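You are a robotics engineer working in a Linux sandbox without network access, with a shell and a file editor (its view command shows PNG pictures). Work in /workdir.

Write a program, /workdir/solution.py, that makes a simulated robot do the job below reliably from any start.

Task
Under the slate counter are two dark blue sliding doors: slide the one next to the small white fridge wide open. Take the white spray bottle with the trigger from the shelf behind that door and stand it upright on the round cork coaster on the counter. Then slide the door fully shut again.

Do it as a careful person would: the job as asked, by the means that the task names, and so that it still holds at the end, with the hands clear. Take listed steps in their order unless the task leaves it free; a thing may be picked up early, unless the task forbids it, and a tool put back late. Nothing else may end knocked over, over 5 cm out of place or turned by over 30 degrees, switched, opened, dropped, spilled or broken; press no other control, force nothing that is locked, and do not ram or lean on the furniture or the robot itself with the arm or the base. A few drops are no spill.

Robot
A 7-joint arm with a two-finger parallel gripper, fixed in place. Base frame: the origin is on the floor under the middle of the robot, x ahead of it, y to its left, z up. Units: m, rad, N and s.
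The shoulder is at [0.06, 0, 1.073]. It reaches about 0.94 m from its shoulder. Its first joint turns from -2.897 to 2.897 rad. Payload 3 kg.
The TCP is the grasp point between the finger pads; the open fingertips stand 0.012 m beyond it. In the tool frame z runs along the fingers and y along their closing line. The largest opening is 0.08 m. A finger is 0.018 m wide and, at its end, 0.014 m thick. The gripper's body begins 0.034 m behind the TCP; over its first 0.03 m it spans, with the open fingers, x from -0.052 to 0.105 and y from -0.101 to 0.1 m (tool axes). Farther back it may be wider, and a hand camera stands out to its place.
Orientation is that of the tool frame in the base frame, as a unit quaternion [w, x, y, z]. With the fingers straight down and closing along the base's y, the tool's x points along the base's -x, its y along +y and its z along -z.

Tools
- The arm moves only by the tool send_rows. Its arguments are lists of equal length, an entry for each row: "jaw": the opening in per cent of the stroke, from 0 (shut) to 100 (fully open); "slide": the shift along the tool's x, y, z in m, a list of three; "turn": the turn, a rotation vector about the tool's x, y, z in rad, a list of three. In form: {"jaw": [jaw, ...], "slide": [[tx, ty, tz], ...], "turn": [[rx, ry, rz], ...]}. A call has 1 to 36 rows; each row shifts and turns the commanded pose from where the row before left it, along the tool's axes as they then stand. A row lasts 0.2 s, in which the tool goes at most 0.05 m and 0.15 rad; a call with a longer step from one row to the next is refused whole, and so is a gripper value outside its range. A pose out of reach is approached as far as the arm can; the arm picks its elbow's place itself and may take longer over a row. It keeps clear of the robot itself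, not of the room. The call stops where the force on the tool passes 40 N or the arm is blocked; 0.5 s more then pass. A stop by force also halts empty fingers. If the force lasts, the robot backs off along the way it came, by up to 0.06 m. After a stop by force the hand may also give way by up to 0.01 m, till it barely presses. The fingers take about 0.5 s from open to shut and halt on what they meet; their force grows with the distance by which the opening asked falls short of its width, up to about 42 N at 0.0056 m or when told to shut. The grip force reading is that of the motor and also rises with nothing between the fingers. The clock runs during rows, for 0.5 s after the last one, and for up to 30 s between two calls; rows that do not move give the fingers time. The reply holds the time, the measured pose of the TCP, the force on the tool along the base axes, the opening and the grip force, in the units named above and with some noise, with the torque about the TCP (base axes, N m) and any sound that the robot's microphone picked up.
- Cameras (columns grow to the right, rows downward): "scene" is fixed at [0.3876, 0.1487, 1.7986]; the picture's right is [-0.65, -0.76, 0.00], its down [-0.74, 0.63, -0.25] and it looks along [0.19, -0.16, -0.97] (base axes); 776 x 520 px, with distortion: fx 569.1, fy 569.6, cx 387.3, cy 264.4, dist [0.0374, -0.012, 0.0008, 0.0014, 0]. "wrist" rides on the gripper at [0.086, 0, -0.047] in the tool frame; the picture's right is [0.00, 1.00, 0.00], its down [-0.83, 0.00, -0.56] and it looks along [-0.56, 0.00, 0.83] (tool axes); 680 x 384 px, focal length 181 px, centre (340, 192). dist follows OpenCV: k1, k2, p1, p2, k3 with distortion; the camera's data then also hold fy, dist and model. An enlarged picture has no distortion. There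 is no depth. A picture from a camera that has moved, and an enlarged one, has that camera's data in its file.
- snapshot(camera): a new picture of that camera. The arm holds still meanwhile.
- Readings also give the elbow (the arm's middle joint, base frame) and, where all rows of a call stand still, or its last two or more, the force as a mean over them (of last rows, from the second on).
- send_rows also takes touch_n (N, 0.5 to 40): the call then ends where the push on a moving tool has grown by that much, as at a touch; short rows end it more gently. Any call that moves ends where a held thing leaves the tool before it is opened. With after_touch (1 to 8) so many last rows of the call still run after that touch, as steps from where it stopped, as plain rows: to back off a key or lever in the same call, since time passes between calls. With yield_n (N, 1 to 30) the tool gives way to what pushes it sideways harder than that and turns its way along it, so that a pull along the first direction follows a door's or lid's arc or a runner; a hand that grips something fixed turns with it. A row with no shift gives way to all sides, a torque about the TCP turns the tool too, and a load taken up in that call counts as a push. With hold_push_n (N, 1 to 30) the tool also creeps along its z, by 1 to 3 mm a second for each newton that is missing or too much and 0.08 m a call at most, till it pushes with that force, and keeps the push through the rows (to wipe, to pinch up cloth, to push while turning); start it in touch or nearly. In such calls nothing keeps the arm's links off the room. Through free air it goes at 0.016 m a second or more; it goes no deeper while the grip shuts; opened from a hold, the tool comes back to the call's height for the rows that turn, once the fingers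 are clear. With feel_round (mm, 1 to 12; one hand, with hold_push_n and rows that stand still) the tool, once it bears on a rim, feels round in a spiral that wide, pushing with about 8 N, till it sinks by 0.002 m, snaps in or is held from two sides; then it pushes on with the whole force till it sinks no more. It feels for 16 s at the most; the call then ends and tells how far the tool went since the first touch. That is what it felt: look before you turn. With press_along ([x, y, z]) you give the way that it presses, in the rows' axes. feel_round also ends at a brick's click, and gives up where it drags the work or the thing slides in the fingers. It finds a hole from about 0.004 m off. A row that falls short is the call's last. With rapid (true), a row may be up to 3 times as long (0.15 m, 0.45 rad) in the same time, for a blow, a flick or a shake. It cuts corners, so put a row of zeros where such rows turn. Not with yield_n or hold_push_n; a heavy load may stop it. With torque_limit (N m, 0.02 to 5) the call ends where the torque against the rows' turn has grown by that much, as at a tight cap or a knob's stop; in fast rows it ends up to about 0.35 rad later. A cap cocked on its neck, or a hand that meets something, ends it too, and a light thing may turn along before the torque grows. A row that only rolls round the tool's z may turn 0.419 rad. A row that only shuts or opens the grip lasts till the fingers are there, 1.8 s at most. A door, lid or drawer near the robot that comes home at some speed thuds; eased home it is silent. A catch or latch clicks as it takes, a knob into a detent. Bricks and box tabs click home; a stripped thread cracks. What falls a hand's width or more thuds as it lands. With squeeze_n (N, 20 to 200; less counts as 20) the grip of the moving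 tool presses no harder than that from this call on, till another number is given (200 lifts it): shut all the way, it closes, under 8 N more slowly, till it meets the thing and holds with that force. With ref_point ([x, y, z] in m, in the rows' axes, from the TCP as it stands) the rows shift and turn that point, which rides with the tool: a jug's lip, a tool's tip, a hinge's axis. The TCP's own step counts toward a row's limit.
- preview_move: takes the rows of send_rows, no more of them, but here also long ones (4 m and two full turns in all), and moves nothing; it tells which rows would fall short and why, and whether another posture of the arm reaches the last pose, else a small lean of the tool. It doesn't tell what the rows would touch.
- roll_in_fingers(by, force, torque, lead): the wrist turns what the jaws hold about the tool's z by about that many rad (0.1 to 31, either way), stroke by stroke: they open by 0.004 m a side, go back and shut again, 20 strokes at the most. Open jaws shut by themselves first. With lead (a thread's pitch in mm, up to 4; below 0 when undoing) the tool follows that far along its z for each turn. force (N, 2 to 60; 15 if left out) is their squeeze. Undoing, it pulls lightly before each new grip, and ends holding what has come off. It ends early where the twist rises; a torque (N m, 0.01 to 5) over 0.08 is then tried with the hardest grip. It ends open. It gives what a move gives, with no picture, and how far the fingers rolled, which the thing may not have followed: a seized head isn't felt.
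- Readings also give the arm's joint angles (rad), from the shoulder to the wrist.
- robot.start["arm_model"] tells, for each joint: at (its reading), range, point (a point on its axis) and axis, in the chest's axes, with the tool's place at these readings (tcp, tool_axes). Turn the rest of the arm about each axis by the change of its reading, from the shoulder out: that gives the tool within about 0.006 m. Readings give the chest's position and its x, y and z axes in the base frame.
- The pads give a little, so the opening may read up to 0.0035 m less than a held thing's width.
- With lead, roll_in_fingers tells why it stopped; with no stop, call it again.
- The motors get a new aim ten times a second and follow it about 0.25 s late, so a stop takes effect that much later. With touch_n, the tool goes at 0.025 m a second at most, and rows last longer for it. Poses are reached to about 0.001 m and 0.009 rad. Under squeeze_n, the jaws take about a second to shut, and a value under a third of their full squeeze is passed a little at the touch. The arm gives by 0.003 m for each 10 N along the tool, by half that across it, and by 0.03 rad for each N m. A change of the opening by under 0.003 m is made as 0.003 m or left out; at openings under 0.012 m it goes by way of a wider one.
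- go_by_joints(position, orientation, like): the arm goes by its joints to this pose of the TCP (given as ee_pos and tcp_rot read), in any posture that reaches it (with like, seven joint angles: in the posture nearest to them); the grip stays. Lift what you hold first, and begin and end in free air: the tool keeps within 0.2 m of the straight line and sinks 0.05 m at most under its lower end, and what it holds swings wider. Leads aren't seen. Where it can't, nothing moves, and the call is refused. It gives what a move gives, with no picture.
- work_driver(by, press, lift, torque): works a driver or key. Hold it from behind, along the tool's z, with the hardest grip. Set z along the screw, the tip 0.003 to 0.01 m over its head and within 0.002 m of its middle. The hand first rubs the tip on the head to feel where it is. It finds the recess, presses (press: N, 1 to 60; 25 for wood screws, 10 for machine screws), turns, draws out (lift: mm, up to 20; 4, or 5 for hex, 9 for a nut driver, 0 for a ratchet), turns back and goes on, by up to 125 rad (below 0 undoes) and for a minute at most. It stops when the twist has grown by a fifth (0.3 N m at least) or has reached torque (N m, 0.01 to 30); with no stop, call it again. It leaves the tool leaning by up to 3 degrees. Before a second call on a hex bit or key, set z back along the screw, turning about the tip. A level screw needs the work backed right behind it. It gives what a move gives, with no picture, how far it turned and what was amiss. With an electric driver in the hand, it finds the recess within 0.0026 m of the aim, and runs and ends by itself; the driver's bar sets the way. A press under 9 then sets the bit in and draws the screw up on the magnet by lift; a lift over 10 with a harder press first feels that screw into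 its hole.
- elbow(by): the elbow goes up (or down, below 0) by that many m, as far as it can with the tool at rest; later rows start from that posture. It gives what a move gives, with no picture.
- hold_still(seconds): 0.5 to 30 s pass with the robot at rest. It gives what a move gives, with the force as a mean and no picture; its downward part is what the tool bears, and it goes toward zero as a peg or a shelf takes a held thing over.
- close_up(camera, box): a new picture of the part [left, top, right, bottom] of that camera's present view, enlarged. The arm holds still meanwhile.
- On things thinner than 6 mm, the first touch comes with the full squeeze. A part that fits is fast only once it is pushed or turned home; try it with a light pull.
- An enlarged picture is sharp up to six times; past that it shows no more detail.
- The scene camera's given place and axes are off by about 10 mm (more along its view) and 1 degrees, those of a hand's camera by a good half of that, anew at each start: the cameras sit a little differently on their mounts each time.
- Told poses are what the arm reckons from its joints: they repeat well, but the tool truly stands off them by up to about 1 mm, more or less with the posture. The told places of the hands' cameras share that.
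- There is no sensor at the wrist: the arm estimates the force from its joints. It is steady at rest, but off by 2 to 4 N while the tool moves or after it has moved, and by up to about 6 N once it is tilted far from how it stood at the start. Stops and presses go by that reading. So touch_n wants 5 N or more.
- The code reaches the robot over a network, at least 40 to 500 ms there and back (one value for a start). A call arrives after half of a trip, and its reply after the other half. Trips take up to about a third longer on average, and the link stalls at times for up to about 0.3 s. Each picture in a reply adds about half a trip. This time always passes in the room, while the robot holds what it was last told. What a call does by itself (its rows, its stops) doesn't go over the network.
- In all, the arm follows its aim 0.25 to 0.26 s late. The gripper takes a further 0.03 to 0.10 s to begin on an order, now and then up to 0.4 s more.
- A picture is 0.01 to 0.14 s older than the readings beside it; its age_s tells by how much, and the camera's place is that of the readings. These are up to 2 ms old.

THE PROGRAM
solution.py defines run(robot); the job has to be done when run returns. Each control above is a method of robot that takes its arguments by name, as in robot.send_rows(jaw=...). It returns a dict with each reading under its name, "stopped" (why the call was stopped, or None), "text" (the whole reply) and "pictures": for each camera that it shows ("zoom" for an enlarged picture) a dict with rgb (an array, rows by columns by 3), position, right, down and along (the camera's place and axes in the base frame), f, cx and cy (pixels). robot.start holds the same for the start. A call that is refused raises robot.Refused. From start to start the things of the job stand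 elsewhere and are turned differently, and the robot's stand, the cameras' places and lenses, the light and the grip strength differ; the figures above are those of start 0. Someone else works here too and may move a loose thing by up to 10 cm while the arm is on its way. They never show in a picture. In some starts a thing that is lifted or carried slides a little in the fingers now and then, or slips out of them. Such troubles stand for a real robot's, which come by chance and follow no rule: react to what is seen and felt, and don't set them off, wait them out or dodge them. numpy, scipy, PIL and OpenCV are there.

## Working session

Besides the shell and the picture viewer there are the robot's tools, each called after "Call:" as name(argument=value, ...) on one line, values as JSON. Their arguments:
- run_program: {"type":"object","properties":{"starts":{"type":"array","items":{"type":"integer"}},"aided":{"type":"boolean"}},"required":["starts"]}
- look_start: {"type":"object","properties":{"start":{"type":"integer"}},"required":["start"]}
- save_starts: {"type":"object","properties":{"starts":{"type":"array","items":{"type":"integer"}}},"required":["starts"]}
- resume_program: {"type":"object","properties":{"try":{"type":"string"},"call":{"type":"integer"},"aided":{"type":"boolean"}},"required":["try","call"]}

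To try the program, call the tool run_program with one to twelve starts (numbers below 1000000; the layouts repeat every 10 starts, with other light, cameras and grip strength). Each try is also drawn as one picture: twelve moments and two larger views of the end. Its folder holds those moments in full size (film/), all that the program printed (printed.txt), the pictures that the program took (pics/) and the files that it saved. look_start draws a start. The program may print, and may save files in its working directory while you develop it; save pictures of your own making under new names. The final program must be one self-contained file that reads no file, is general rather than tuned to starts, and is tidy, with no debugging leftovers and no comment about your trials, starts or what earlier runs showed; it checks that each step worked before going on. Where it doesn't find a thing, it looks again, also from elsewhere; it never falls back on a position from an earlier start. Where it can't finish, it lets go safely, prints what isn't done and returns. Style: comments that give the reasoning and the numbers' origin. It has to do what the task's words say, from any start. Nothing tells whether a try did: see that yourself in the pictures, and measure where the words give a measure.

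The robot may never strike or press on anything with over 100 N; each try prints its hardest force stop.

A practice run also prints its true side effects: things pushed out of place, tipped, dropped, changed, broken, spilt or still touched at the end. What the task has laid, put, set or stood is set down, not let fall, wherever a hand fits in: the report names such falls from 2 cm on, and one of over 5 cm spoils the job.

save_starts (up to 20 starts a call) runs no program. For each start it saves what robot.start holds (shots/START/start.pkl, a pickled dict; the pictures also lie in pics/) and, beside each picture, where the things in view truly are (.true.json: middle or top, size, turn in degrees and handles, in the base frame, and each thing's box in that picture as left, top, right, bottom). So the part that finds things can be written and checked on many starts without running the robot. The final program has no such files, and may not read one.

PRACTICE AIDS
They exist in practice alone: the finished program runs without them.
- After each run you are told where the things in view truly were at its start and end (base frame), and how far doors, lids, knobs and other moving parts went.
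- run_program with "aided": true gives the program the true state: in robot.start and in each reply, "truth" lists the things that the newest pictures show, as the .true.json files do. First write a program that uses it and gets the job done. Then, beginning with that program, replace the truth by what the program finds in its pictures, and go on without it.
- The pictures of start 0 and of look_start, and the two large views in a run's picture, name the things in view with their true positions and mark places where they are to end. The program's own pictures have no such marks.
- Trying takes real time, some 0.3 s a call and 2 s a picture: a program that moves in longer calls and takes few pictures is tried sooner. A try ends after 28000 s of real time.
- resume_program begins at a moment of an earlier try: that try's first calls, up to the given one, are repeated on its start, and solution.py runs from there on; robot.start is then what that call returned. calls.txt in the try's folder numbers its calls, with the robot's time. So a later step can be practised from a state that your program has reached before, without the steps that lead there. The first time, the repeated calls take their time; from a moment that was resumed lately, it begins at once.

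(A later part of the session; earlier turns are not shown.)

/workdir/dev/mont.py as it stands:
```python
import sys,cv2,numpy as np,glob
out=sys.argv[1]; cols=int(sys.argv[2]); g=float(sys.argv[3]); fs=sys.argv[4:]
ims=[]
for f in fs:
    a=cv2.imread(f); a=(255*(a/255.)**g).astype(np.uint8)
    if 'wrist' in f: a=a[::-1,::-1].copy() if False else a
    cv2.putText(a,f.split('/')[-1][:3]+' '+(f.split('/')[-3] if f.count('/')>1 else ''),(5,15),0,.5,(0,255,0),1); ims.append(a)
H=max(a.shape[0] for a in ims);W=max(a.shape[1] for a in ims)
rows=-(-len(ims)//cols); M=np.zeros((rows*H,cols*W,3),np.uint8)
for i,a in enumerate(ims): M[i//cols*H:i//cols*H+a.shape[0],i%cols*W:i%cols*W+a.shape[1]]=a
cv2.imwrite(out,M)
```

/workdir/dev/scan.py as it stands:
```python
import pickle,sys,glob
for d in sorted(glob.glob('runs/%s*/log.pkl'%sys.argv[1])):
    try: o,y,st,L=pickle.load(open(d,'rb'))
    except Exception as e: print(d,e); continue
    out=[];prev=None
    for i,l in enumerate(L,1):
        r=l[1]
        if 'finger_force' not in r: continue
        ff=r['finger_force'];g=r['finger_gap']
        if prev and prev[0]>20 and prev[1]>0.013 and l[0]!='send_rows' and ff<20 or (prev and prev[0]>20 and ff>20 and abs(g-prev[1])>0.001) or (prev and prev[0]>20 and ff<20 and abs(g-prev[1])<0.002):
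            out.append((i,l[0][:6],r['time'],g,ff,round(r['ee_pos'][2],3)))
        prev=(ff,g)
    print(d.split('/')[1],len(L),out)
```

Call:
run_program(starts=[120,121,122,123,124,125,126,127,128,129,130,131])

```text
start 120: the program ran to its end; ended at 171 s after 122 calls; force stops 0; side effects: none; picture: runs/029_start120/film.png
truly, at the start (base frame, m): shelf cupboard sliding door middle [0.658, 0.07, 0.441], slid to 0.0 (shut 0.0, open 0.54); cork coaster middle [0.733, 0.03, 0.913], turned 102.0 degrees
truly, at the end (base frame, m): shelf cupboard sliding door middle [0.658, 0.07, 0.441], slid to 0.0 (shut 0.0, open 0.54); desengordurante bottle middle [0.737, 0.034, 1.051], turned -113.0 degrees; cork coaster middle [0.733, 0.03, 0.913], turned 102.0 degrees; small fridge door middle [0.655, -0.556, 0.451], turned to 0.0 degrees (shut 0.0, open 112.0)
truly, parts that move: shelf cupboard sliding door slides from 0 (shut) to 540 (open) mm: 0 at the start, 0 to 540 on the way, 0 at the end; small fridge door turns from 0 (shut) to 112 (open) degrees: 0 at the start, 0 to 0 on the way, 0 at the end; sink cupboard sliding door slides from 0 (shut) to 540 (open) mm: 0 at the start, 0 to 0 on the way, 0 at the end; desengordurante bottle trigger turns from 0 (shut) to 20 (open) degrees: -0 at the start, -0 to -0 on the way, -0 at the end
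Done: the bottle stands on the coaster and the door is shut.

start 121: the program ran to its end; ended at 198 s after 142 calls; force stops 0; side effects: none; picture: runs/029_start121/film.png
truly, at the start (base frame, m): shelf cupboard sliding door middle [0.487, 0.303, 0.441], slid to 0.0 (shut 0.0, open 0.54); cork coaster middle [0.623, 0.392, 0.913], turned 115.0 degrees; lid middle [0.495, 0.665, 1.143], turned -65.0 degrees; dish soap bottle middle [0.495, 0.665, 1.029], turned -65.0 degrees
truly, at the end (base frame, m): shelf cupboard sliding door middle [0.487, 0.303, 0.441], slid to -0.0 (shut 0.0, open 0.54); desengordurante bottle middle [0.63, 0.4, 1.051], turned -78.0 degrees; cork coaster middle [0.623, 0.392, 0.913], turned 115.0 degrees; small fridge door middle [0.927, -0.142, 0.451], turned to 0.0 degrees (shut 0.0, open 112.0)
truly, parts that move: shelf cupboard sliding door slides from 0 (shut) to 540 (open) mm: 0 at the start, 0 to 540 on the way, -0 at the end; small fridge door turns from 0 (shut) to 112 (open) degrees: 0 at the start, 0 to 0 on the way, 0 at the end; sink cupboard sliding door slides from 0 (shut) to 540 (open) mm: 0 at the start, 0 to 0 on the way, 0 at the end; desengordurante bottle trigger turns from 0 (shut) to 20 (open) degrees: -0 at the start, -0 to -0 on the way, -0 at the end; sink tap lever turns from 0 (shut) to 70 (open) degrees: 0 at the start, 0 to 0 on the way, 0 at the end; bucket handle turns from 93 (shut) to -93 (open) degrees: 93 at the start, 93 to 93 on the way, 93 at the end
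Done: the bottle stands on the coaster and the door is shut.

start 122: the program ran to its end; ended at 181 s after 115 calls; force stops 0; side effects: none; picture: runs/029_start122/film.png
truly, at the start (base frame, m): shelf cupboard sliding door middle [0.657, -0.133, 0.441], slid to 0.0 (shut 0.0, open 0.54); cork coaster middle [0.767, -0.264, 0.913], turned -152.0 degrees
truly, at the end (base frame, m): shelf cupboard sliding door middle [0.657, -0.133, 0.441], slid to 0.0 (shut 0.0, open 0.54); desengordurante bottle middle [0.772, -0.266, 1.051], turned -156.0 degrees; cork coaster middle [0.767, -0.264, 0.913], turned -152.0 degrees
truly, parts that move: shelf cupboard sliding door slides from 0 (shut) to 540 (open) mm: 0 at the start, 0 to 540 on the way, 0 at the end; small fridge door turns from 0 (shut) to 112 (open) degrees: 0 at the start, 0 to 0 on the way, 0 at the end; sink cupboard sliding door slides from 0 (shut) to 540 (open) mm: 0 at the start, 0 to 0 on the way, 0 at the end; desengordurante bottle trigger turns from 0 (shut) to 20 (open) degrees: -0 at the start, -0 to -0 on the way, -0 at the end
Done: the bottle stands on the coaster and the door is shut.

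start 123: the program ran to its end; ended at 234 s after 147 calls; force stops 0; side effects: none; picture: runs/029_start123/film.png
truly, at the start (base frame, m): shelf cupboard sliding door middle [0.708, -0.08, 0.441], slid to 0.0 (shut 0.0, open 0.54); cork coaster middle [0.85, -0.11, 0.913], turned -2.0 degrees
truly, at the end (base frame, m): shelf cupboard sliding door middle [0.708, -0.08, 0.441], slid to -0.0 (shut 0.0, open 0.54); desengordurante bottle middle [0.858, -0.111, 1.051], turned -126.0 degrees; cork coaster middle [0.85, -0.11, 0.913], turned -1.0 degrees; small fridge door middle [0.705, -0.706, 0.451], turned to 0.0 degrees (shut 0.0, open 112.0)
truly, parts that move: shelf cupboard sliding door slides from 0 (shut) to 540 (open) mm: 0 at the start, 0 to 540 on the way, -0 at the end; small fridge door turns from 0 (shut) to 112 (open) degrees: 0 at the start, 0 to 0 on the way, 0 at the end; sink cupboard sliding door slides from 0 (shut) to 540 (open) mm: 0 at the start, 0 to 0 on the way, 0 at the end; desengordurante bottle trigger turns from 0 (shut) to 20 (open) degrees: -0 at the start, -0 to -0 on the way, -0 at the end
Done: the bottle stands on the coaster and the door is shut.

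start 124: the program ran to its end; ended at 191 s after 125 calls; force stops 0; side effects: none; picture: runs/029_start124/film.png
truly, at the start (base frame, m): shelf cupboard sliding door middle [0.659, 0.07, 0.441], slid to 0.0 (shut 0.0, open 0.54); cork coaster middle [0.774, 0.034, 0.913], turned 170.0 degrees
truly, at the end (base frame, m): shelf cupboard sliding door middle [0.659, 0.07, 0.441], slid to 0.0 (shut 0.0, open 0.54); desengordurante bottle middle [0.78, 0.037, 1.051], turned -112.0 degrees; cork coaster middle [0.774, 0.034, 0.913], turned 170.0 degrees; small fridge door middle [0.655, -0.556, 0.451], turned to 0.0 degrees (shut 0.0, open 112.0)
truly, parts that move: shelf cupboard sliding door slides from 0 (shut) to 540 (open) mm: 0 at the start, 0 to 540 on the way, 0 at the end; small fridge door turns from 0 (shut) to 112 (open) degrees: 0 at the start, 0 to 0 on the way, 0 at the end; sink cupboard sliding door slides from 0 (shut) to 540 (open) mm: 0 at the start, 0 to 0 on the way, 0 at the end; desengordurante bottle trigger turns from 0 (shut) to 20 (open) degrees: -0 at the start, -0 to -0 on the way, -0 at the end
Done: the bottle stands on the coaster and the door is shut.

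start 125: the program ran to its end; ended at 220 s after 151 calls; force stops 0; side effects: none; picture: runs/029_start125/film.png
truly, at the start (base frame, m): shelf cupboard sliding door middle [0.708, 0.02, 0.441], slid to 0.0 (shut 0.0, open 0.54); cork coaster middle [0.777, 0.018, 0.913], turned 123.0 degrees
truly, at the end (base frame, m): shelf cupboard sliding door middle [0.708, 0.02, 0.441], slid to -0.0 (shut 0.0, open 0.54); desengordurante bottle middle [0.787, 0.014, 1.051], turned -144.0 degrees; cork coaster middle [0.777, 0.018, 0.913], turned 123.0 degrees
truly, parts that move: shelf cupboard sliding door slides from 0 (shut) to 540 (open) mm: 0 at the start, 0 to 540 on the way, -0 at the end; small fridge door turns from 0 (shut) to 112 (open) degrees: 0 at the start, 0 to 0 on the way, 0 at the end; sink cupboard sliding door slides from 0 (shut) to 540 (open) mm: 0 at the start, 0 to 0 on the way, 0 at the end; desengordurante bottle trigger turns from 0 (shut) to 20 (open) degrees: -0 at the start, -0 to -0 on the way, -0 at the end
Done: the bottle stands on the coaster and the door is shut.

start 126: the program ran to its end; ended at 193 s after 129 calls; force stops 0; side effects: none; picture: runs/029_start126/film.png
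truly, at the start (base frame, m): shelf cupboard sliding door middle [0.381, 0.551, 0.441], slid to 0.0 (shut 0.0, open 0.54); cork coaster middle [0.472, 0.641, 0.913], turned 113.0 degrees; lid middle [0.389, 0.912, 1.143], turned -65.0 degrees
truly, at the end (base frame, m): shelf cupboard sliding door middle [0.381, 0.551, 0.441], slid to 0.0 (shut 0.0, open 0.54); desengordurante bottle middle [0.478, 0.646, 1.051], turned -66.0 degrees; cork coaster middle [0.472, 0.641, 0.913], turned 113.0 degrees; small fridge door middle [0.821, 0.106, 0.451], turned to 0.0 degrees (shut 0.0, open 112.0)
truly, parts that move: shelf cupboard sliding door slides from 0 (shut) to 540 (open) mm: 0 at the start, 0 to 540 on the way, 0 at the end; small fridge door turns from 0 (shut) to 112 (open) degrees: 0 at the start, 0 to 0 on the way, 0 at the end; sink cupboard sliding door slides from 0 (shut) to 540 (open) mm: 0 at the start, 0 to 0 on the way, 0 at the end; desengordurante bottle trigger turns from 0 (shut) to 20 (open) degrees: -0 at the start, -0 to -0 on the way, -0 at the end
Done: the bottle stands on the coaster and the door is shut.

start 127: the program ran to its end; ended at 175 s after 115 calls; force stops 0; side effects: none; picture: runs/029_start127/film.png
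truly, at the start (base frame, m): shelf cupboard sliding door middle [0.658, 0.07, 0.441], slid to 0.0 (shut 0.0, open 0.54); cork coaster middle [0.81, 0.033, 0.913], turned 4.0 degrees
truly, at the end (base frame, m): shelf cupboard sliding door middle [0.658, 0.07, 0.441], slid to 0.0 (shut 0.0, open 0.54); desengordurante bottle middle [0.815, 0.039, 1.051], turned -100.0 degrees; cork coaster middle [0.81, 0.033, 0.913], turned 4.0 degrees; small fridge door middle [0.655, -0.556, 0.451], turned to 0.0 degrees (shut 0.0, open 112.0)
truly, parts that move: shelf cupboard sliding door slides from 0 (shut) to 540 (open) mm: 0 at the start, 0 to 540 on the way, 0 at the end; small fridge door turns from 0 (shut) to 112 (open) degrees: 0 at the start, 0 to 0 on the way, 0 at the end; sink cupboard sliding door slides from 0 (shut) to 540 (open) mm: 0 at the start, 0 to 0 on the way, 0 at the end; desengordurante bottle trigger turns from 0 (shut) to 20 (open) degrees: -0 at the start, -0 to -0 on the way, -0 at the end
Done: the bottle stands on the coaster and the door is shut.

start 128: the program ran to its end; ended at 226 s after 146 calls; force stops 0; side effects: none; picture: runs/029_start128/film.png
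truly, at the start (base frame, m): shelf cupboard sliding door middle [0.416, 0.444, 0.441], slid to 0.0 (shut 0.0, open 0.54); cork coaster middle [0.557, 0.539, 0.913], turned 98.0 degrees
truly, at the end (base frame, m): shelf cupboard sliding door middle [0.416, 0.444, 0.441], slid to 0.0 (shut 0.0, open 0.54); desengordurante bottle middle [0.559, 0.544, 1.051], turned -79.0 degrees; cork coaster middle [0.557, 0.539, 0.913], turned 98.0 degrees; small fridge door middle [0.856, 0.0, 0.451], turned to 0.0 degrees (shut 0.0, open 112.0)
truly, parts that move: shelf cupboard sliding door slides from 0 (shut) to 540 (open) mm: 0 at the start, 0 to 540 on the way, 0 at the end; small fridge door turns from 0 (shut) to 112 (open) degrees: 0 at the start, 0 to 0 on the way, 0 at the end; sink cupboard sliding door slides from 0 (shut) to 540 (open) mm: 0 at the start, 0 to 0 on the way, 0 at the end; desengordurante bottle trigger turns from 0 (shut) to 20 (open) degrees: -0 at the start, -0 to -0 on the way, -0 at the end
Done: the bottle stands on the coaster and the door is shut.

start 129: the program ran to its end; ended at 197 s after 118 calls; force stops 0; side effects: none; picture: runs/029_start129/film.png
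truly, at the start (base frame, m): shelf cupboard sliding door middle [0.658, 0.02, 0.441], slid to 0.0 (shut 0.0, open 0.54); cork coaster middle [0.829, -0.01, 0.913], turned -53.0 degrees
truly, at the end (base frame, m): shelf cupboard sliding door middle [0.658, 0.02, 0.441], slid to 0.0 (shut 0.0, open 0.54); desengordurante bottle middle [0.835, -0.003, 1.051], turned -109.0 degrees; cork coaster middle [0.829, -0.01, 0.913], turned -53.0 degrees
truly, parts that move: shelf cupboard sliding door slides from 0 (shut) to 540 (open) mm: 0 at the start, 0 to 540 on the way, 0 at the end; small fridge door turns from 0 (shut) to 112 (open) degrees: 0 at the start, 0 to 0 on the way, 0 at the end; sink cupboard sliding door slides from 0 (shut) to 540 (open) mm: 0 at the start, 0 to 0 on the way, 0 at the end; desengordurante bottle trigger turns from 0 (shut) to 20 (open) degrees: -0 at the start, -0 to 0.1 on the way, -0 at the end
Done: the bottle stands on the coaster and the door is shut.

start 130: the program ran to its end; ended at 219 s after 128 calls; force stops 0; side effects: none; picture: runs/029_start130/film.png
truly, at the start (base frame, m): shelf cupboard sliding door middle [0.659, 0.07, 0.441], slid to 0.0 (shut 0.0, open 0.54); cork coaster middle [0.733, 0.03, 0.913], turned 102.0 degrees
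truly, at the end (base frame, m): shelf cupboard sliding door middle [0.659, 0.07, 0.441], slid to -0.0 (shut 0.0, open 0.54); desengordurante bottle middle [0.739, 0.034, 1.051], turned -108.0 degrees; cork coaster middle [0.733, 0.03, 0.913], turned 102.0 degrees
truly, parts that move: shelf cupboard sliding door slides from 0 (shut) to 540 (open) mm: 0 at the start, 0 to 540 on the way, -0 at the end; small fridge door turns from 0 (shut) to 112 (open) degrees: 0 at the start, 0 to 0 on the way, 0 at the end; sink cupboard sliding door slides from 0 (shut) to 540 (open) mm: 0 at the start, 0 to 0 on the way, 0 at the end; desengordurante bottle trigger turns from 0 (shut) to 20 (open) degrees: -0 at the start, -0 to -0 on the way, -0 at the end
Done: the bottle stands on the coaster and the door is shut.

start 131: the program ran to its end; ended at 266 s after 157 calls; force stops 0; side effects: none; picture: runs/029_start131/film.png
truly, at the start (base frame, m): shelf cupboard sliding door middle [0.487, 0.303, 0.441], slid to 0.0 (shut 0.0, open 0.54); cork coaster middle [0.623, 0.393, 0.913], turned 115.0 degrees
truly, at the end (base frame, m): shelf cupboard sliding door middle [0.487, 0.303, 0.441], slid to -0.0 (shut 0.0, open 0.54); desengordurante bottle middle [0.622, 0.399, 1.051], turned -67.0 degrees; cork coaster middle [0.623, 0.393, 0.913], turned 115.0 degrees; small fridge door middle [0.927, -0.142, 0.451], turned to 0.0 degrees (shut 0.0, open 112.0)
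truly, parts that move: shelf cupboard sliding door slides from 0 (shut) to 540 (open) mm: 0 at the start, 0 to 540 on the way, -0 at the end; small fridge door turns from 0 (shut) to 112 (open) degrees: 0 at the start, 0 to 0 on the way, 0 at the end; sink cupboard sliding door slides from 0 (shut) to 540 (open) mm: 0 at the start, 0 to 0 on the way, 0 at the end; desengordurante bottle trigger turns from 0 (shut) to 20 (open) degrees: -0 at the start, -0 to -0 on the way, -0 at the end
Done: the bottle stands on the coaster and the door is shut.
```

```bash
cd /workdir; python dev/scan.py 029 | cut -c1-200 | head -60; for k in 120 121 122 123 124 125 126 127 128 129 130 131; do echo == $k; grep "held\|coaster [ws]" runs/029_start$k/trace.txt | sed 's/\[[^]]*\] \[/[/' | cut -c1-70 | tr -s ' ' | tr '\n' ';' | cut -c1-900; echo; done
```

```text
029_start120 122 []
029_start121 141 []
029_start122 115 []
029_start123 147 [(49, 'go_by_', 81.7, 0.0165, 24.6, 0.704)]
029_start124 125 []
029_start125 151 [(53, 'go_by_', 82.6, 0.0165, 28.0, 0.704)]
029_start126 129 []
029_start127 115 []
029_start128 146 []
029_start129 118 []
029_start130 128 []
029_start131 157 [(52, 'send_r', 87.1, 0.0317, 37.6, 0.641), (54, 'go_by_', 89.4, 0.029, 38.1, 0.65)]
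== 120
 held 0.82 [ 0.0023 -0.0003 -0.0014]; held 0.89 [ 0.0015 -0.0005 -0.0016]; coaster scene 1.0 [0.1 0.25 0.916] ; held 1.0 [ 0.003 -0.001 -0.004]; coaster wrist 0.98 [0.094 0.248 0.916] ; held 1.0 [ 0.0025 -0.002 -0.0038]; held 1.0 [ 0.0024 -0.0019 -0.0037]; held 1.0 [ 0.0021 -0.0019 -0.0039];

== 121
 held 0.91 [ 0.0016 -0.0004 -0.0017]; held 0.95 [ 0.0006 -0.0002 -0.0022]; coaster scene 0.98 [0.18 0.252 0.916] ; held 0.98 [-0. -0.0008 -0.0015]; coaster wrist 0.99 [0.182 0.254 0.916] ; held 0.98 [-0.0008 -0.0014 -0.0016]; held 0.98 [-0.001 -0.0011 -0.0012]; held 0.98 [-0.0019 -0.0015 -0.0013];

== 122
 held 0.91 [ 0.003 -0.0007 -0.0005]; held 0.94 [ 0.0025 -0.0014 -0.0013]; coaster scene 1.0 [0.188 0.266 0.916] ; held 0.99 [ 0.0021 -0.0011 -0.0032]; coaster wrist 0.99 [0.192 0.278 0.916] ; held 0.96 [ 0.0039 -0.0025 -0.007 ]; held 0.94 [ 0.0035 -0.0024 -0.0063]; held 0.93 [ 0.0035 -0.0023 -0.0064];

== 123
 held 0.91 [ 0.0016 -0.0002 -0.0016]; held 0.93 [ 0.0015 0.0001 -0.0016]; coaster scene 0.98 [0.156 0.272 0.916] ; held 0.99 [ 0.0013 -0.0015 -0.0036]; coaster wrist 1.0 [0.162 0.258 0.916] ; held 1.0 [ 0.0013 -0.0033 -0.0048]; held 0.99 [ 0.0002 -0.0037 -0.0045]; held 0.99 [ 0.0008 -0.0033 -0.0041];

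== 124
 held 0.97 [ 0.0021 -0.0022 -0.0005]; held 0.97 [ 0.0027 -0.0022 -0.001 ]; coaster scene 1.0 [0.154 0.244 0.916] ; held 0.99 [ 0.0024 -0.0024 -0.004 ]; coaster wrist 0.99 [0.134 0.252 0.916] ; held 0.98 [ 0.0018 -0.0044 -0.0044]; held 0.98 [ 0.0011 -0.004 -0.0047]; held 0.99 [ 0.0012 -0.0041 -0.0047];

== 125
 held 0.87 [ 0.0023 0.0004 -0.0012]; held 0.95 [ 0.0021 0.0004 -0.0007]; coaster scene 0.96 [0.066 0.268 0.916] ; held 0.98 [ 0.0013 -0.001 -0.0009]; coaster wrist 0.99 [0.09 0.284 0.916] ; held 0.98 [ 0.0013 -0.0027 -0.0039]; held 0.98 [ 0.0009 -0.0025 -0.004 ]; held 0.98 [ 0.0011 -0.003 -0.0036];

== 126
 held 0.89 [ 0.0032 -0.0007 -0.0008]; held 0.93 [ 0.0032 -0.0004 -0.0016]; coaster scene 0.96 [0.132 0.288 0.916] ; held 0.99 [ 0.0025 -0.0004 -0.0033]; coaster wrist 0.99 [0.15 0.286 0.916] ; held 0.96 [ 0.0028 -0.0014 -0.0056]; held 0.94 [ 0.0036 -0.0014 -0.0055]; held 0.96 [ 0.003 -0.0021 -0.005 ];

== 127
 held 0.86 [ 0.0011 -0.0022 -0.0002]; held 0.92 [ 0.0021 -0.0014 -0.0008]; coaster scene 0.99 [0.18 0.242 0.916] ; held 0.96 [ 0.0019 -0.0016 -0.0012]; coaster wrist 0.98 [0.172 0.254 0.916] ; held 0.91 [ 0.0021 -0.0019 -0.0013]; held 0.92 [ 0.0017 -0.0028 -0.0012]; held 0.93 [ 0.0009 -0.0022 -0.0008];

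== 128
 held 0.82 [ 0.0052 0.0012 -0.0017]; held 0.94 [ 0.003 -0. -0.0005]; coaster scene 1.0 [0.178 0.27 0.916] ; held 0.98 [ 0.0038 -0.0012 -0.0106]; coaster wrist 0.98 [0.186 0.254 0.916] ; held 0.99 [ 0.0014 -0.0024 -0.0105]; held 0.99 [ 0.0018 -0.0025 -0.0108]; held 0.99 [ 0.0014 -0.0018 -0.0105];

== 129
 held 0.43 [ 0.0033 -0.0017 -0.0009]; held 0.43 [ 0.0033 -0.0017 -0.0009]; held 0.99 [ 0.0011 -0.0003 -0.0079]; coaster scene 0.99 [0.196 0.242 0.916] ; held 0.98 [ 0.002 -0.0006 -0.0074]; coaster wrist 0.99 [0.192 0.26 0.916] ; held 0.98 [ 0.0015 -0.0017 -0.0072]; held 0.98 [ 0.0016 -0.0018 -0.0067]; held 0.98 [ 0.0021 -0.0015 -0.0071];

== 130
 held 0.95 [ 0.0025 -0.0025 0.0007]; held 0.98 [ 0.0025 -0.0027 -0.0034]; coaster scene 0.96 [0.092 0.246 0.916] ; held 0.99 [ 0.0025 -0.0027 -0.0044]; coaster wrist 0.99 [0.094 0.248 0.916] ; held 0.99 [ 0.0004 -0.0039 -0.0052]; held 0.99 [ 0.0006 -0.0039 -0.0047]; held 0.99 [ 0.0005 -0.0039 -0.0049];

== 131
 held 0.9 [ 0.0049 0.0009 -0.0118]; held 0.96 [-0.0017 0.0014 -0.0108]; coaster scene 0.99 [0.18 0.234 0.916] ; held 0.99 [-0.0033 0.0008 -0.0105]; coaster wrist 0.99 [0.178 0.254 0.916] ; held 0.94 [-0.0032 0.0009 -0.0107]; held 0.95 [-0.0036 0.0011 -0.011 ]; held 0.95 [-0.0035 0.001 -0.0109];
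```

View /workdir/runs/029_start131/film.png

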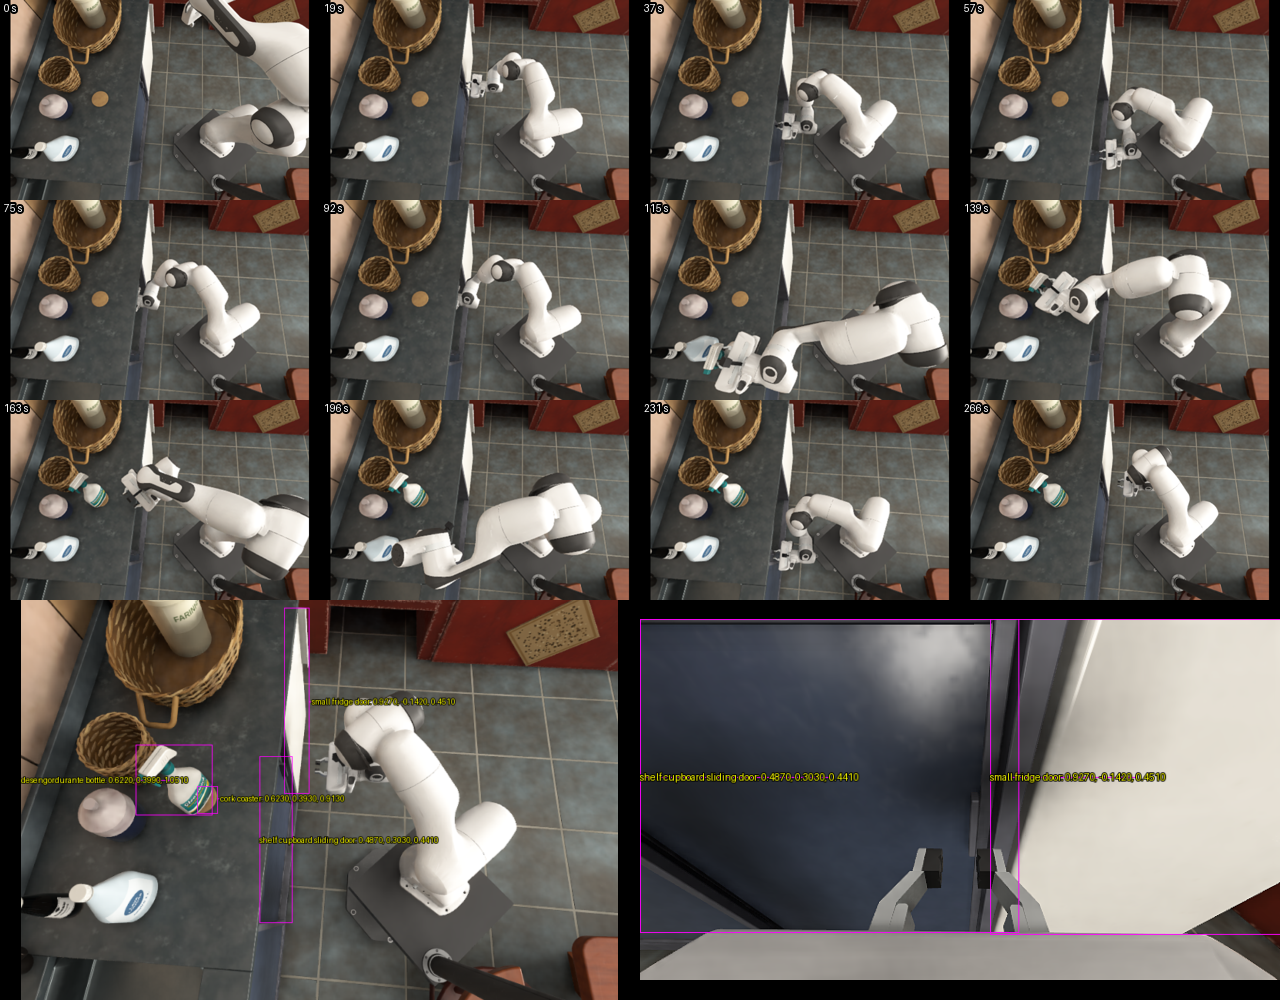

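```bash
cd /workdir; grep -n -B12 -A8 "held 0.43" runs/029_start129/trace.txt | cut -c1-190 | head -50; ls runs/029_start129/pics | grep png | tr '\n' ' '
```

```text
52-   approach [0.99 0.99 0.99] [0.2121 0.102  0.6293 0.     0.     0.0149]
53-42 go_by_j 68.8 [0.1188 0.1452 0.6296] F [ 0.2 -2.9  1.9] gap 0.0460 ff 0.1 q [ 0.26  1.42 -0.35  1.49 -2.48  1.21  0.13] cl 0.048 sl 0.31 off 0.02  
54-43 snapshot
55-   approach [0.99 0.99 0.99] [0.211  0.1024 0.6293 0.     0.     0.0007]
56-44 go_by_j 71.0 [0.1677 0.1227 0.6292] F [ 1.2 -2.9  1. ] gap 0.0460 ff 0.1 q [ 0.13  1.5  -0.3   1.24 -2.55  1.11  0.03] cl 0.029 sl 0.22 off 0.04  
57-45 snapshot
58-   approach [0.99 0.99 0.99] [ 0.2115  0.1021  0.6289  0.      0.     -0.0059]
59-46 send_ro 73.4 [0.1777 0.1182 0.6292] F [ 0.6 -3.   0.4] gap 0.0460 ff 0.0 q [ 0.11  1.53 -0.3   1.17 -2.54  1.08  0.01] cl 0.026 sl 0.20 {'touch_n': 8}  
60-47 send_ro 75.6 [0.2084 0.103  0.6293] F [ 1.5 -4.4  2.5] gap 0.0460 ff 0.0 q [ 0.04  1.64 -0.3   0.92 -2.54  0.96 -0.06] cl 0.023 sl 0.09 {'touch_n': 8}  
61-48 send_ro 77.4 [0.2084 0.1033 0.6294] F [ 1.8 -3.5  2.4] gap 0.0301 ff 24.7 q [ 0.04  1.64 -0.3   0.92 -2.54  0.96 -0.06] cl 0.022 sl 0.09 {}  
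62-49 send_ro 78.8 [0.2085 0.1033 0.6418] F [ 1.6 -2.8 -5.6] gap 0.0301 ff 24.7 q [ 0.05  1.59 -0.31  0.99 -2.54  0.97 -0.04] cl 0.018 sl 0.14 {}  
63-50 snapshot
64:   held 0.43 [ 0.2117  0.1017  0.6409 -0.017  -0.01   -0.0509] [ 0.0033 -0.0017 -0.0009]
65:   held 0.43 [ 0.2117  0.1017  0.6409 -0.0172 -0.0103 -0.0514] [ 0.0033 -0.0017 -0.0009]
66-51 go_by_j 82.3 [0.19   0.1113 0.6489] F [ 0.7 -2.7 -0.3] gap 0.0300 ff 24.7 q [-0.    1.47 -0.17  1.18 -2.67  1.09 -0.07] cl 0.021 sl 0.20 off 0.01  
67-52 go_by_j 83.8 [0.1476 0.1326 0.6599] F [ 1.5 -2.1 -6.5] gap 0.0300 ff 25.1 q [ 0.09  1.34 -0.21  1.46 -2.63  1.21  0.01] cl 0.032 sl 0.24 off 0.01  
68-53 go_by_j 84.9 [0.1218 0.1437 0.6599] F [ 2.  -3.2 -5.2] gap 0.0299 ff 25.2 q [ 0.15  1.3  -0.23  1.58 -2.59  1.27  0.05] cl 0.040 sl 0.27 off 0.00  
69-54 go_by_j 86.4 [0.0456 0.1797 0.6598] F [ 0.5 -2.3 -6.2] gap 0.0299 ff 24.8 q [ 0.25  1.21 -0.21  1.87 -2.53  1.44  0.12] cl 0.085 sl 0.33 off 0.01  
70-55 go_by_j 87.5 [0.0203 0.192  0.6605] F [ 2.2 -3.9 -7.1] gap 0.0299 ff 25.3 q [ 0.28  1.18 -0.19  1.95 -2.5   1.49  0.14] cl 0.097 sl 0.36 off 0.01  
71-56 snapshot
72-   held 0.99 [0.0214 0.1918 0.6526 0.1424 0.0929 0.0097] [ 0.0011 -0.0003 -0.0079]
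73-57 snapshot
000_scene.png 000_wrist.png 006_zoom.png 007_wrist.png 012_wrist.png 015_wrist.png 038_wrist.png 041_wrist.png 044_wrist.png 048_wrist.png 051_wrist.png 054_wrist.png 056_wrist.png 062_wrist.png 070_wrist.png 071_scene.png 082_wrist.png 090_wrist.png 092_wrist.png 096_wrist.png 109_wrist.png 113_wrist.png 120_wrist.png 122_wrist.png 144_wrist.png 
```

```bash
cd /workdir; R=runs/029_start129/pics; python dev/mont.py dev/m.png 2 0.8 $R/056_wrist.png $R/062_wrist.png $R/070_wrist.png $R/082_wrist.png; grep -o '"age_s": [0-9.]*' $R/062_wrist.json
```

```text
"age_s": 0.028
```

View /workdir/dev/m.png

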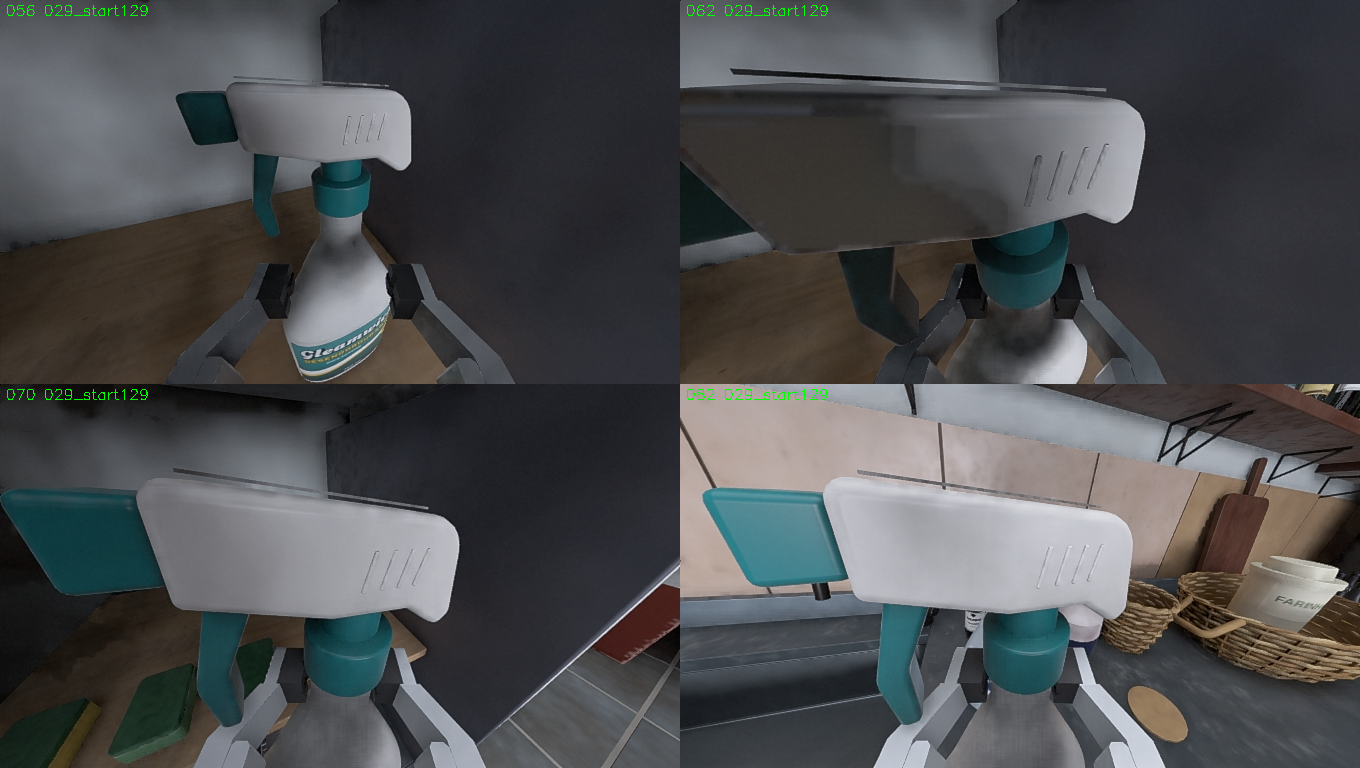

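```bash
cd /workdir; for d in 0 1 2 3 4 5 6 7 8 9; do echo "== layout $d"; for f in runs/0{17,25,29}_start1?$d/trace.txt; do [ -f $f ] && echo "$f $(grep -m1 '  survey' $f | cut -c1-100) $(grep -m1 'coaster wrist' $f)"; done; done
```

```text
== layout 0
runs/017_start100/trace.txt    survey [0.98 0.99] [0.1979 0.1152 0.6298 0.     0.     6.3323]    coaster wrist 0.98 [0.094 0.25  0.916] 
runs/025_start110/trace.txt    survey [0.96 0.98] [0.1955 0.1145 0.6297 0.     0.     0.0016]    coaster wrist 1.0 [0.096 0.248 0.916] 
runs/029_start120/trace.txt    survey [0.99 0.99] [0.1972 0.1144 0.6298 0.     0.     0.0303]    coaster wrist 0.98 [0.094 0.248 0.916] 
runs/029_start130/trace.txt    survey [0.98 0.99] [0.1978 0.1151 0.6301 0.     0.     0.0666]    coaster wrist 0.99 [0.094 0.248 0.916] 
== layout 1
runs/017_start101/trace.txt    survey [0.97 0.99] [0.2324 0.1164 0.6299 0.     0.     0.0853]    coaster wrist 0.99 [0.182 0.256 0.916] 
runs/025_start111/trace.txt    survey [0.98 0.99] [0.2304 0.1151 0.6294 0.     0.     0.0507]    coaster wrist 1.0 [0.178 0.254 0.916] 
runs/029_start121/trace.txt    survey [0.98 0.99] [0.2335 0.1158 0.631  0.     0.     0.0898]    coaster wrist 0.99 [0.182 0.254 0.916] 
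runs/029_start131/trace.txt    survey [0.97 0.98] [0.2304 0.1153 0.6291 0.     0.     0.0689]    coaster wrist 0.99 [0.178 0.254 0.916] 
== layout 2
runs/017_start102/trace.txt    survey [0.98 0.99] [0.2123 0.1324 0.6297 0.     0.     0.0787]    coaster wrist 0.96 [0.19  0.274 0.916] 
runs/025_start102/trace.txt    survey [0.98 0.99] [0.2108 0.1332 0.6301 0.     0.     0.0847]    coaster wrist 0.99 [0.19  0.274 0.916] 
runs/025_start112/trace.txt    survey [0.97 0.98] [0.211  0.1345 0.6295 0.     0.     0.091 ]    coaster wrist 0.99 [0.192 0.272 0.916] 
runs/029_start122/trace.txt    survey [0.97 0.98] [0.2124 0.1339 0.628  0.     0.     0.0726]    coaster wrist 0.99 [0.192 0.278 0.916] 
== layout 3
runs/017_start103/trace.txt    survey [0.98 0.98] [0.2117 0.1287 0.6309 0.     0.     0.0661]    coaster wrist 0.99 [0.162 0.258 0.916] 
runs/025_start113/trace.txt    survey [0.96 0.99] [0.2139 0.1286 0.6299 0.     0.     0.0999]    coaster wrist 0.98 [0.162 0.26  0.916] 
runs/029_start123/trace.txt    survey [0.97 0.99] [0.2121 0.1289 0.6298 0.     0.     0.1088]    coaster wrist 1.0 [0.162 0.258 0.916] 
== layout 4
runs/017_start104/trace.txt    survey [0.99 0.99] [0.2125 0.0973 0.6313 0.     0.     0.0282]    coaster wrist 0.98 [0.136 0.254 0.916] 
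runs/025_start114/trace.txt    survey [0.99 0.98] [ 0.2086  0.1     0.6298  0.      0.     -0.0227]    coaster wrist 1.0 [0.136 0.252 0.916] 
runs/029_start124/trace.txt    survey [0.99 0.99] [0.21   0.0979 0.6302 0.     0.     0.0164]    coaster wrist 0.99 [0.134 0.252 0.916] 
== layout 5
runs/017_start105/trace.txt    survey [0.97 0.98] [0.1953 0.1157 0.6298 0.     0.     0.0707]    coaster wrist 0.95 [0.088 0.286 0.916] 
runs/025_start115/trace.txt    survey [0.99 0.99] [0.1959 0.1152 0.6299 0.     0.     0.0247]    coaster wrist 0.0 [0.1   0.28  0.916] 
runs/029_start125/trace.txt    survey [0.98 0.98] [0.1958 0.1153 0.6301 0.     0.     0.0826]    coaster wrist 0.99 [0.09  0.284 0.916] 
== layout 6
runs/017_start106/trace.txt    survey [0.97 0.99] [0.2124 0.1294 0.6293 0.     0.     0.0637]    coaster wrist 0.99 [0.15  0.288 0.916] 
runs/025_start116/trace.txt    survey [0.98 0.99] [0.2121 0.1299 0.6298 0.     0.     0.0726]    coaster wrist 0.98 [0.148 0.286 0.916] 
runs/029_start126/trace.txt    survey [0.96 0.99] [0.2086 0.1305 0.6299 0.     0.     0.048 ]    coaster wrist 0.99 [0.15  0.286 0.916] 
== layout 7
runs/017_start107/trace.txt    survey [0.99 0.99] [0.1918 0.1156 0.63   0.     0.     0.0044]    coaster wrist 0.97 [0.17  0.252 0.916] 
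runs/025_start117/trace.txt    survey [0.99 0.99] [0.1925 0.1141 0.6304 0.     0.     0.0295]    coaster wrist 0.97 [0.174 0.25  0.916] 
runs/029_start127/trace.txt    survey [0.99 0.99] [0.1921 0.1145 0.6296 0.     0.     0.0199]    coaster wrist 0.98 [0.172 0.254 0.916] 
== layout 8
runs/017_start108/trace.txt    survey [0.99 0.98] [ 0.2211  0.1135  0.6296  0.      0.     -0.0052]    coaster wrist 0.99 [0.188 0.252 0.916] 
runs/025_start108/trace.txt    survey [0.98 0.99] [0.2216 0.1138 0.6284 0.     0.     0.0314]    coaster wrist 0.98 [0.186 0.254 0.916] 
runs/025_start118/trace.txt    survey [0.98 0.98] [0.2185 0.1139 0.6301 0.     0.     0.0104]    coaster wrist 1.0 [0.184 0.256 0.916] 
runs/029_start128/trace.txt    survey [0.98 0.99] [0.22   0.1142 0.6296 0.     0.     0.0532]    coaster wrist 0.98 [0.186 0.254 0.916] 
== layout 9
runs/017_start109/trace.txt    survey [0.99 0.99] [ 0.2112  0.1023  0.6294 -0.      0.      6.3185]    coaster wrist 0.97 [0.188 0.26  0.916] 
runs/025_start119/trace.txt    survey [0.98 0.99] [0.2128 0.0995 0.6293 0.     0.     0.0434]    coaster wrist 1.0 [0.192 0.254 0.916] 
runs/029_start129/trace.txt    survey [0.99 0.99] [ 0.2115  0.1022  0.6299  0.      0.     -0.0006]    coaster wrist 0.99 [0.192 0.26  0.916] 
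```

```bash
cd /workdir; grep -i -H -B2 -A2 "thud" runs/029_*/trace.txt | cut -c1-330 | sed 's/q \[[^]]*\]//' | head -70; cat dev/log.py | head -50
```

```text
runs/029_start120/trace.txt-114 send_ro 158.3 [-0.0083  0.0611  0.6143] F [-2.3  5.5 -2.5] gap 0.0119 ff 32.0  cl 0.108 sl 0.10 {}  
runs/029_start120/trace.txt-115 send_ro 159.7 [-0.0083  0.0158  0.6143] F [-2.4  6.6 -0.9] gap 0.0119 ff 32.0  cl 0.086 sl 0.06 {}  
runs/029_start120/trace.txt:116 send_ro 164.5 [-0.0082 -0.0005  0.6144] F [-0.8 -0.7 -2.2] gap 0.0119 ff 32.3  cl 0.081 sl 0.05 {'touch_n': 10} stopped in row 21: the force on the tool changed by as much as was asked; the commanded pose now lies on the row's line, as far along as the 
runs/029_start120/trace.txt-117 send_ro 166.0 [-0.0082 -0.0005  0.6144] F [-0.8 -0.2 -2.1] gap 0.0119 ff 32.0  cl 0.081 sl 0.05 {'touch_n': 10} stopped in row 5: the force on the tool changed by as much as was asked; the commanded pose now lies on the row's line, as far along as the t
runs/029_start120/trace.txt-118 go_by_j 166.8 [-0.0082 -0.0005  0.6144] F [-0.4 -0.7 -2.2] gap 0.0119 ff 32.2  cl 0.081 sl 0.05 off 0.00  
--
runs/029_start123/trace.txt-139 send_ro 219.9 [-0.0082  0.0547  0.6152] F [0.7 8.9 3.6] gap 0.0120 ff 24.2  cl 0.104 sl 0.35 {}  
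runs/029_start123/trace.txt-140 send_ro 221.2 [-0.0086  0.0146  0.6152] F [0.1 7.5 4.8] gap 0.0120 ff 24.0  cl 0.087 sl 0.32 {}  
runs/029_start123/trace.txt:141 send_ro 226.1 [-0.0085 -0.0002  0.6151] F [4.1 3.9 2.4] gap 0.0120 ff 24.5  cl 0.082 sl 0.31 {'touch_n': 10} stopped in row 21: the force on the tool changed by as much as was asked; the commanded pose now lies on the row's line, as far along as the too
runs/029_start123/trace.txt-142 send_ro 227.8 [-0.0085 -0.0001  0.6151] F [4.2 4.6 1.9] gap 0.0120 ff 24.4  cl 0.082 sl 0.31 {'touch_n': 10} stopped in row 5: the force on the tool changed by as much as was asked; the commanded pose now lies on the row's line, as far along as the tool
runs/029_start123/trace.txt-143 go_by_j 228.8 [-0.0085 -0.0001  0.6151] F [3.8 3.8 1.8] gap 0.0120 ff 23.5  cl 0.082 sl 0.31 off 0.00  
--
runs/029_start126/trace.txt-121 send_ro 179.0 [-0.008   0.0695  0.6146] F [-1.3  9.3  0.3] gap 0.0120 ff 29.1  cl 0.112 sl 0.17 {}  
runs/029_start126/trace.txt-122 send_ro 180.4 [-0.008   0.0147  0.6145] F [-0.4 10.8  0.2] gap 0.0120 ff 28.7  cl 0.086 sl 0.11 {}  
runs/029_start126/trace.txt:123 send_ro 185.3 [-0.0081 -0.0005  0.6145] F [ 0.8  4.  -0.2] gap 0.0120 ff 29.3  cl 0.081 sl 0.10 {'touch_n': 10} stopped in row 22: the force on the tool changed by as much as was asked; the commanded pose now lies on the row's line, as far along as the 
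runs/029_start126/trace.txt-124 send_ro 187.3 [-0.0081 -0.0005  0.6145] F [ 0.9  4.3 -0.4] gap 0.0120 ff 29.6  cl 0.081 sl 0.10 {'touch_n': 10} stopped in row 7: the force on the tool changed by as much as was asked; the commanded pose now lies on the row's line, as far along as the t
runs/029_start126/trace.txt-125 go_by_j 188.2 [-0.0081 -0.0005  0.6145] F [ 0.8  4.2 -0.7] gap 0.0120 ff 29.4  cl 0.081 sl 0.10 off 0.00  


def say(*a):
    with open("trace.txt", "a") as f:
        print(*[np.round(x, 2) if isinstance(x, (list, float, np.floating)) and not (isinstance(x, list) and x and isinstance(x[0], str)) else x for x in a], file=f)


LOG, LAST = [], {}
_call = Body.call


def _logged(self, name, **arguments):
    LAST["arm"] = self.arm
    try:
        r = _call(self, name, **arguments)
    except Trouble as e:
        say("REFUSED", e)
        raise
    extra = ""
    if name == "go_by_joints":
        extra = "off %.2f" % np.abs(self.posture - arguments["like"]).max()
    if name == "send_rows":
        extra = str({k: v for k, v in arguments.items() if k not in ("jaw", "slide", "turn")})
    if "ee_pos" in r:
        say(len(LOG) + 1, name[:7], r["time"], np.round(self.place, 4), "F", np.round(self.force, 1), "gap", "%.4f" % r["finger_gap"], "ff", r["finger_force"], "q", np.round(self.posture, 2),
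            "cl %.3f sl %.2f" % (self.arm.clearance(self.posture, False), self.arm.slack(self.posture)), extra, r["stopped"] or "",
            [l for l in r["text"].split("\n") if "sound" in l or "hear" in l] or "")
    else:
        say(len(LOG) + 1, name)
    for t in r.get("truth") or []:
        if t["name"] in ("desengordurante bottle", "cork coaster"):
            now = (t["centre"], t["yaw"], t["tilt"])
            if LAST.get(t["name"]) != now:
                LAST[t["name"]] = now
                c = self.arm.to_room(np.array(t["centre"]))
                say("      ", t["name"][-7:].upper(), c, "yaw", round(t["yaw"] + 90 - np.degrees(self.arm.yaw), 1), "tilt", t["tilt"], t["foot_top_z"], "rel", c - self.place)
    LOG.append((name, r, self.state["ee_pos"], self.state["tcp_rot"], self.state["finger_gap"]))
    return r


Body.call = _logged
np.set_printoptions(precision=4, suppress=True, linewidth=250)


def save(b):
    import pickle
    pickle.dump((b.arm.origin, b.arm.yaw, b.robot.start, LOG), open("log.pkl", "wb"))


def aided_place(b):
```

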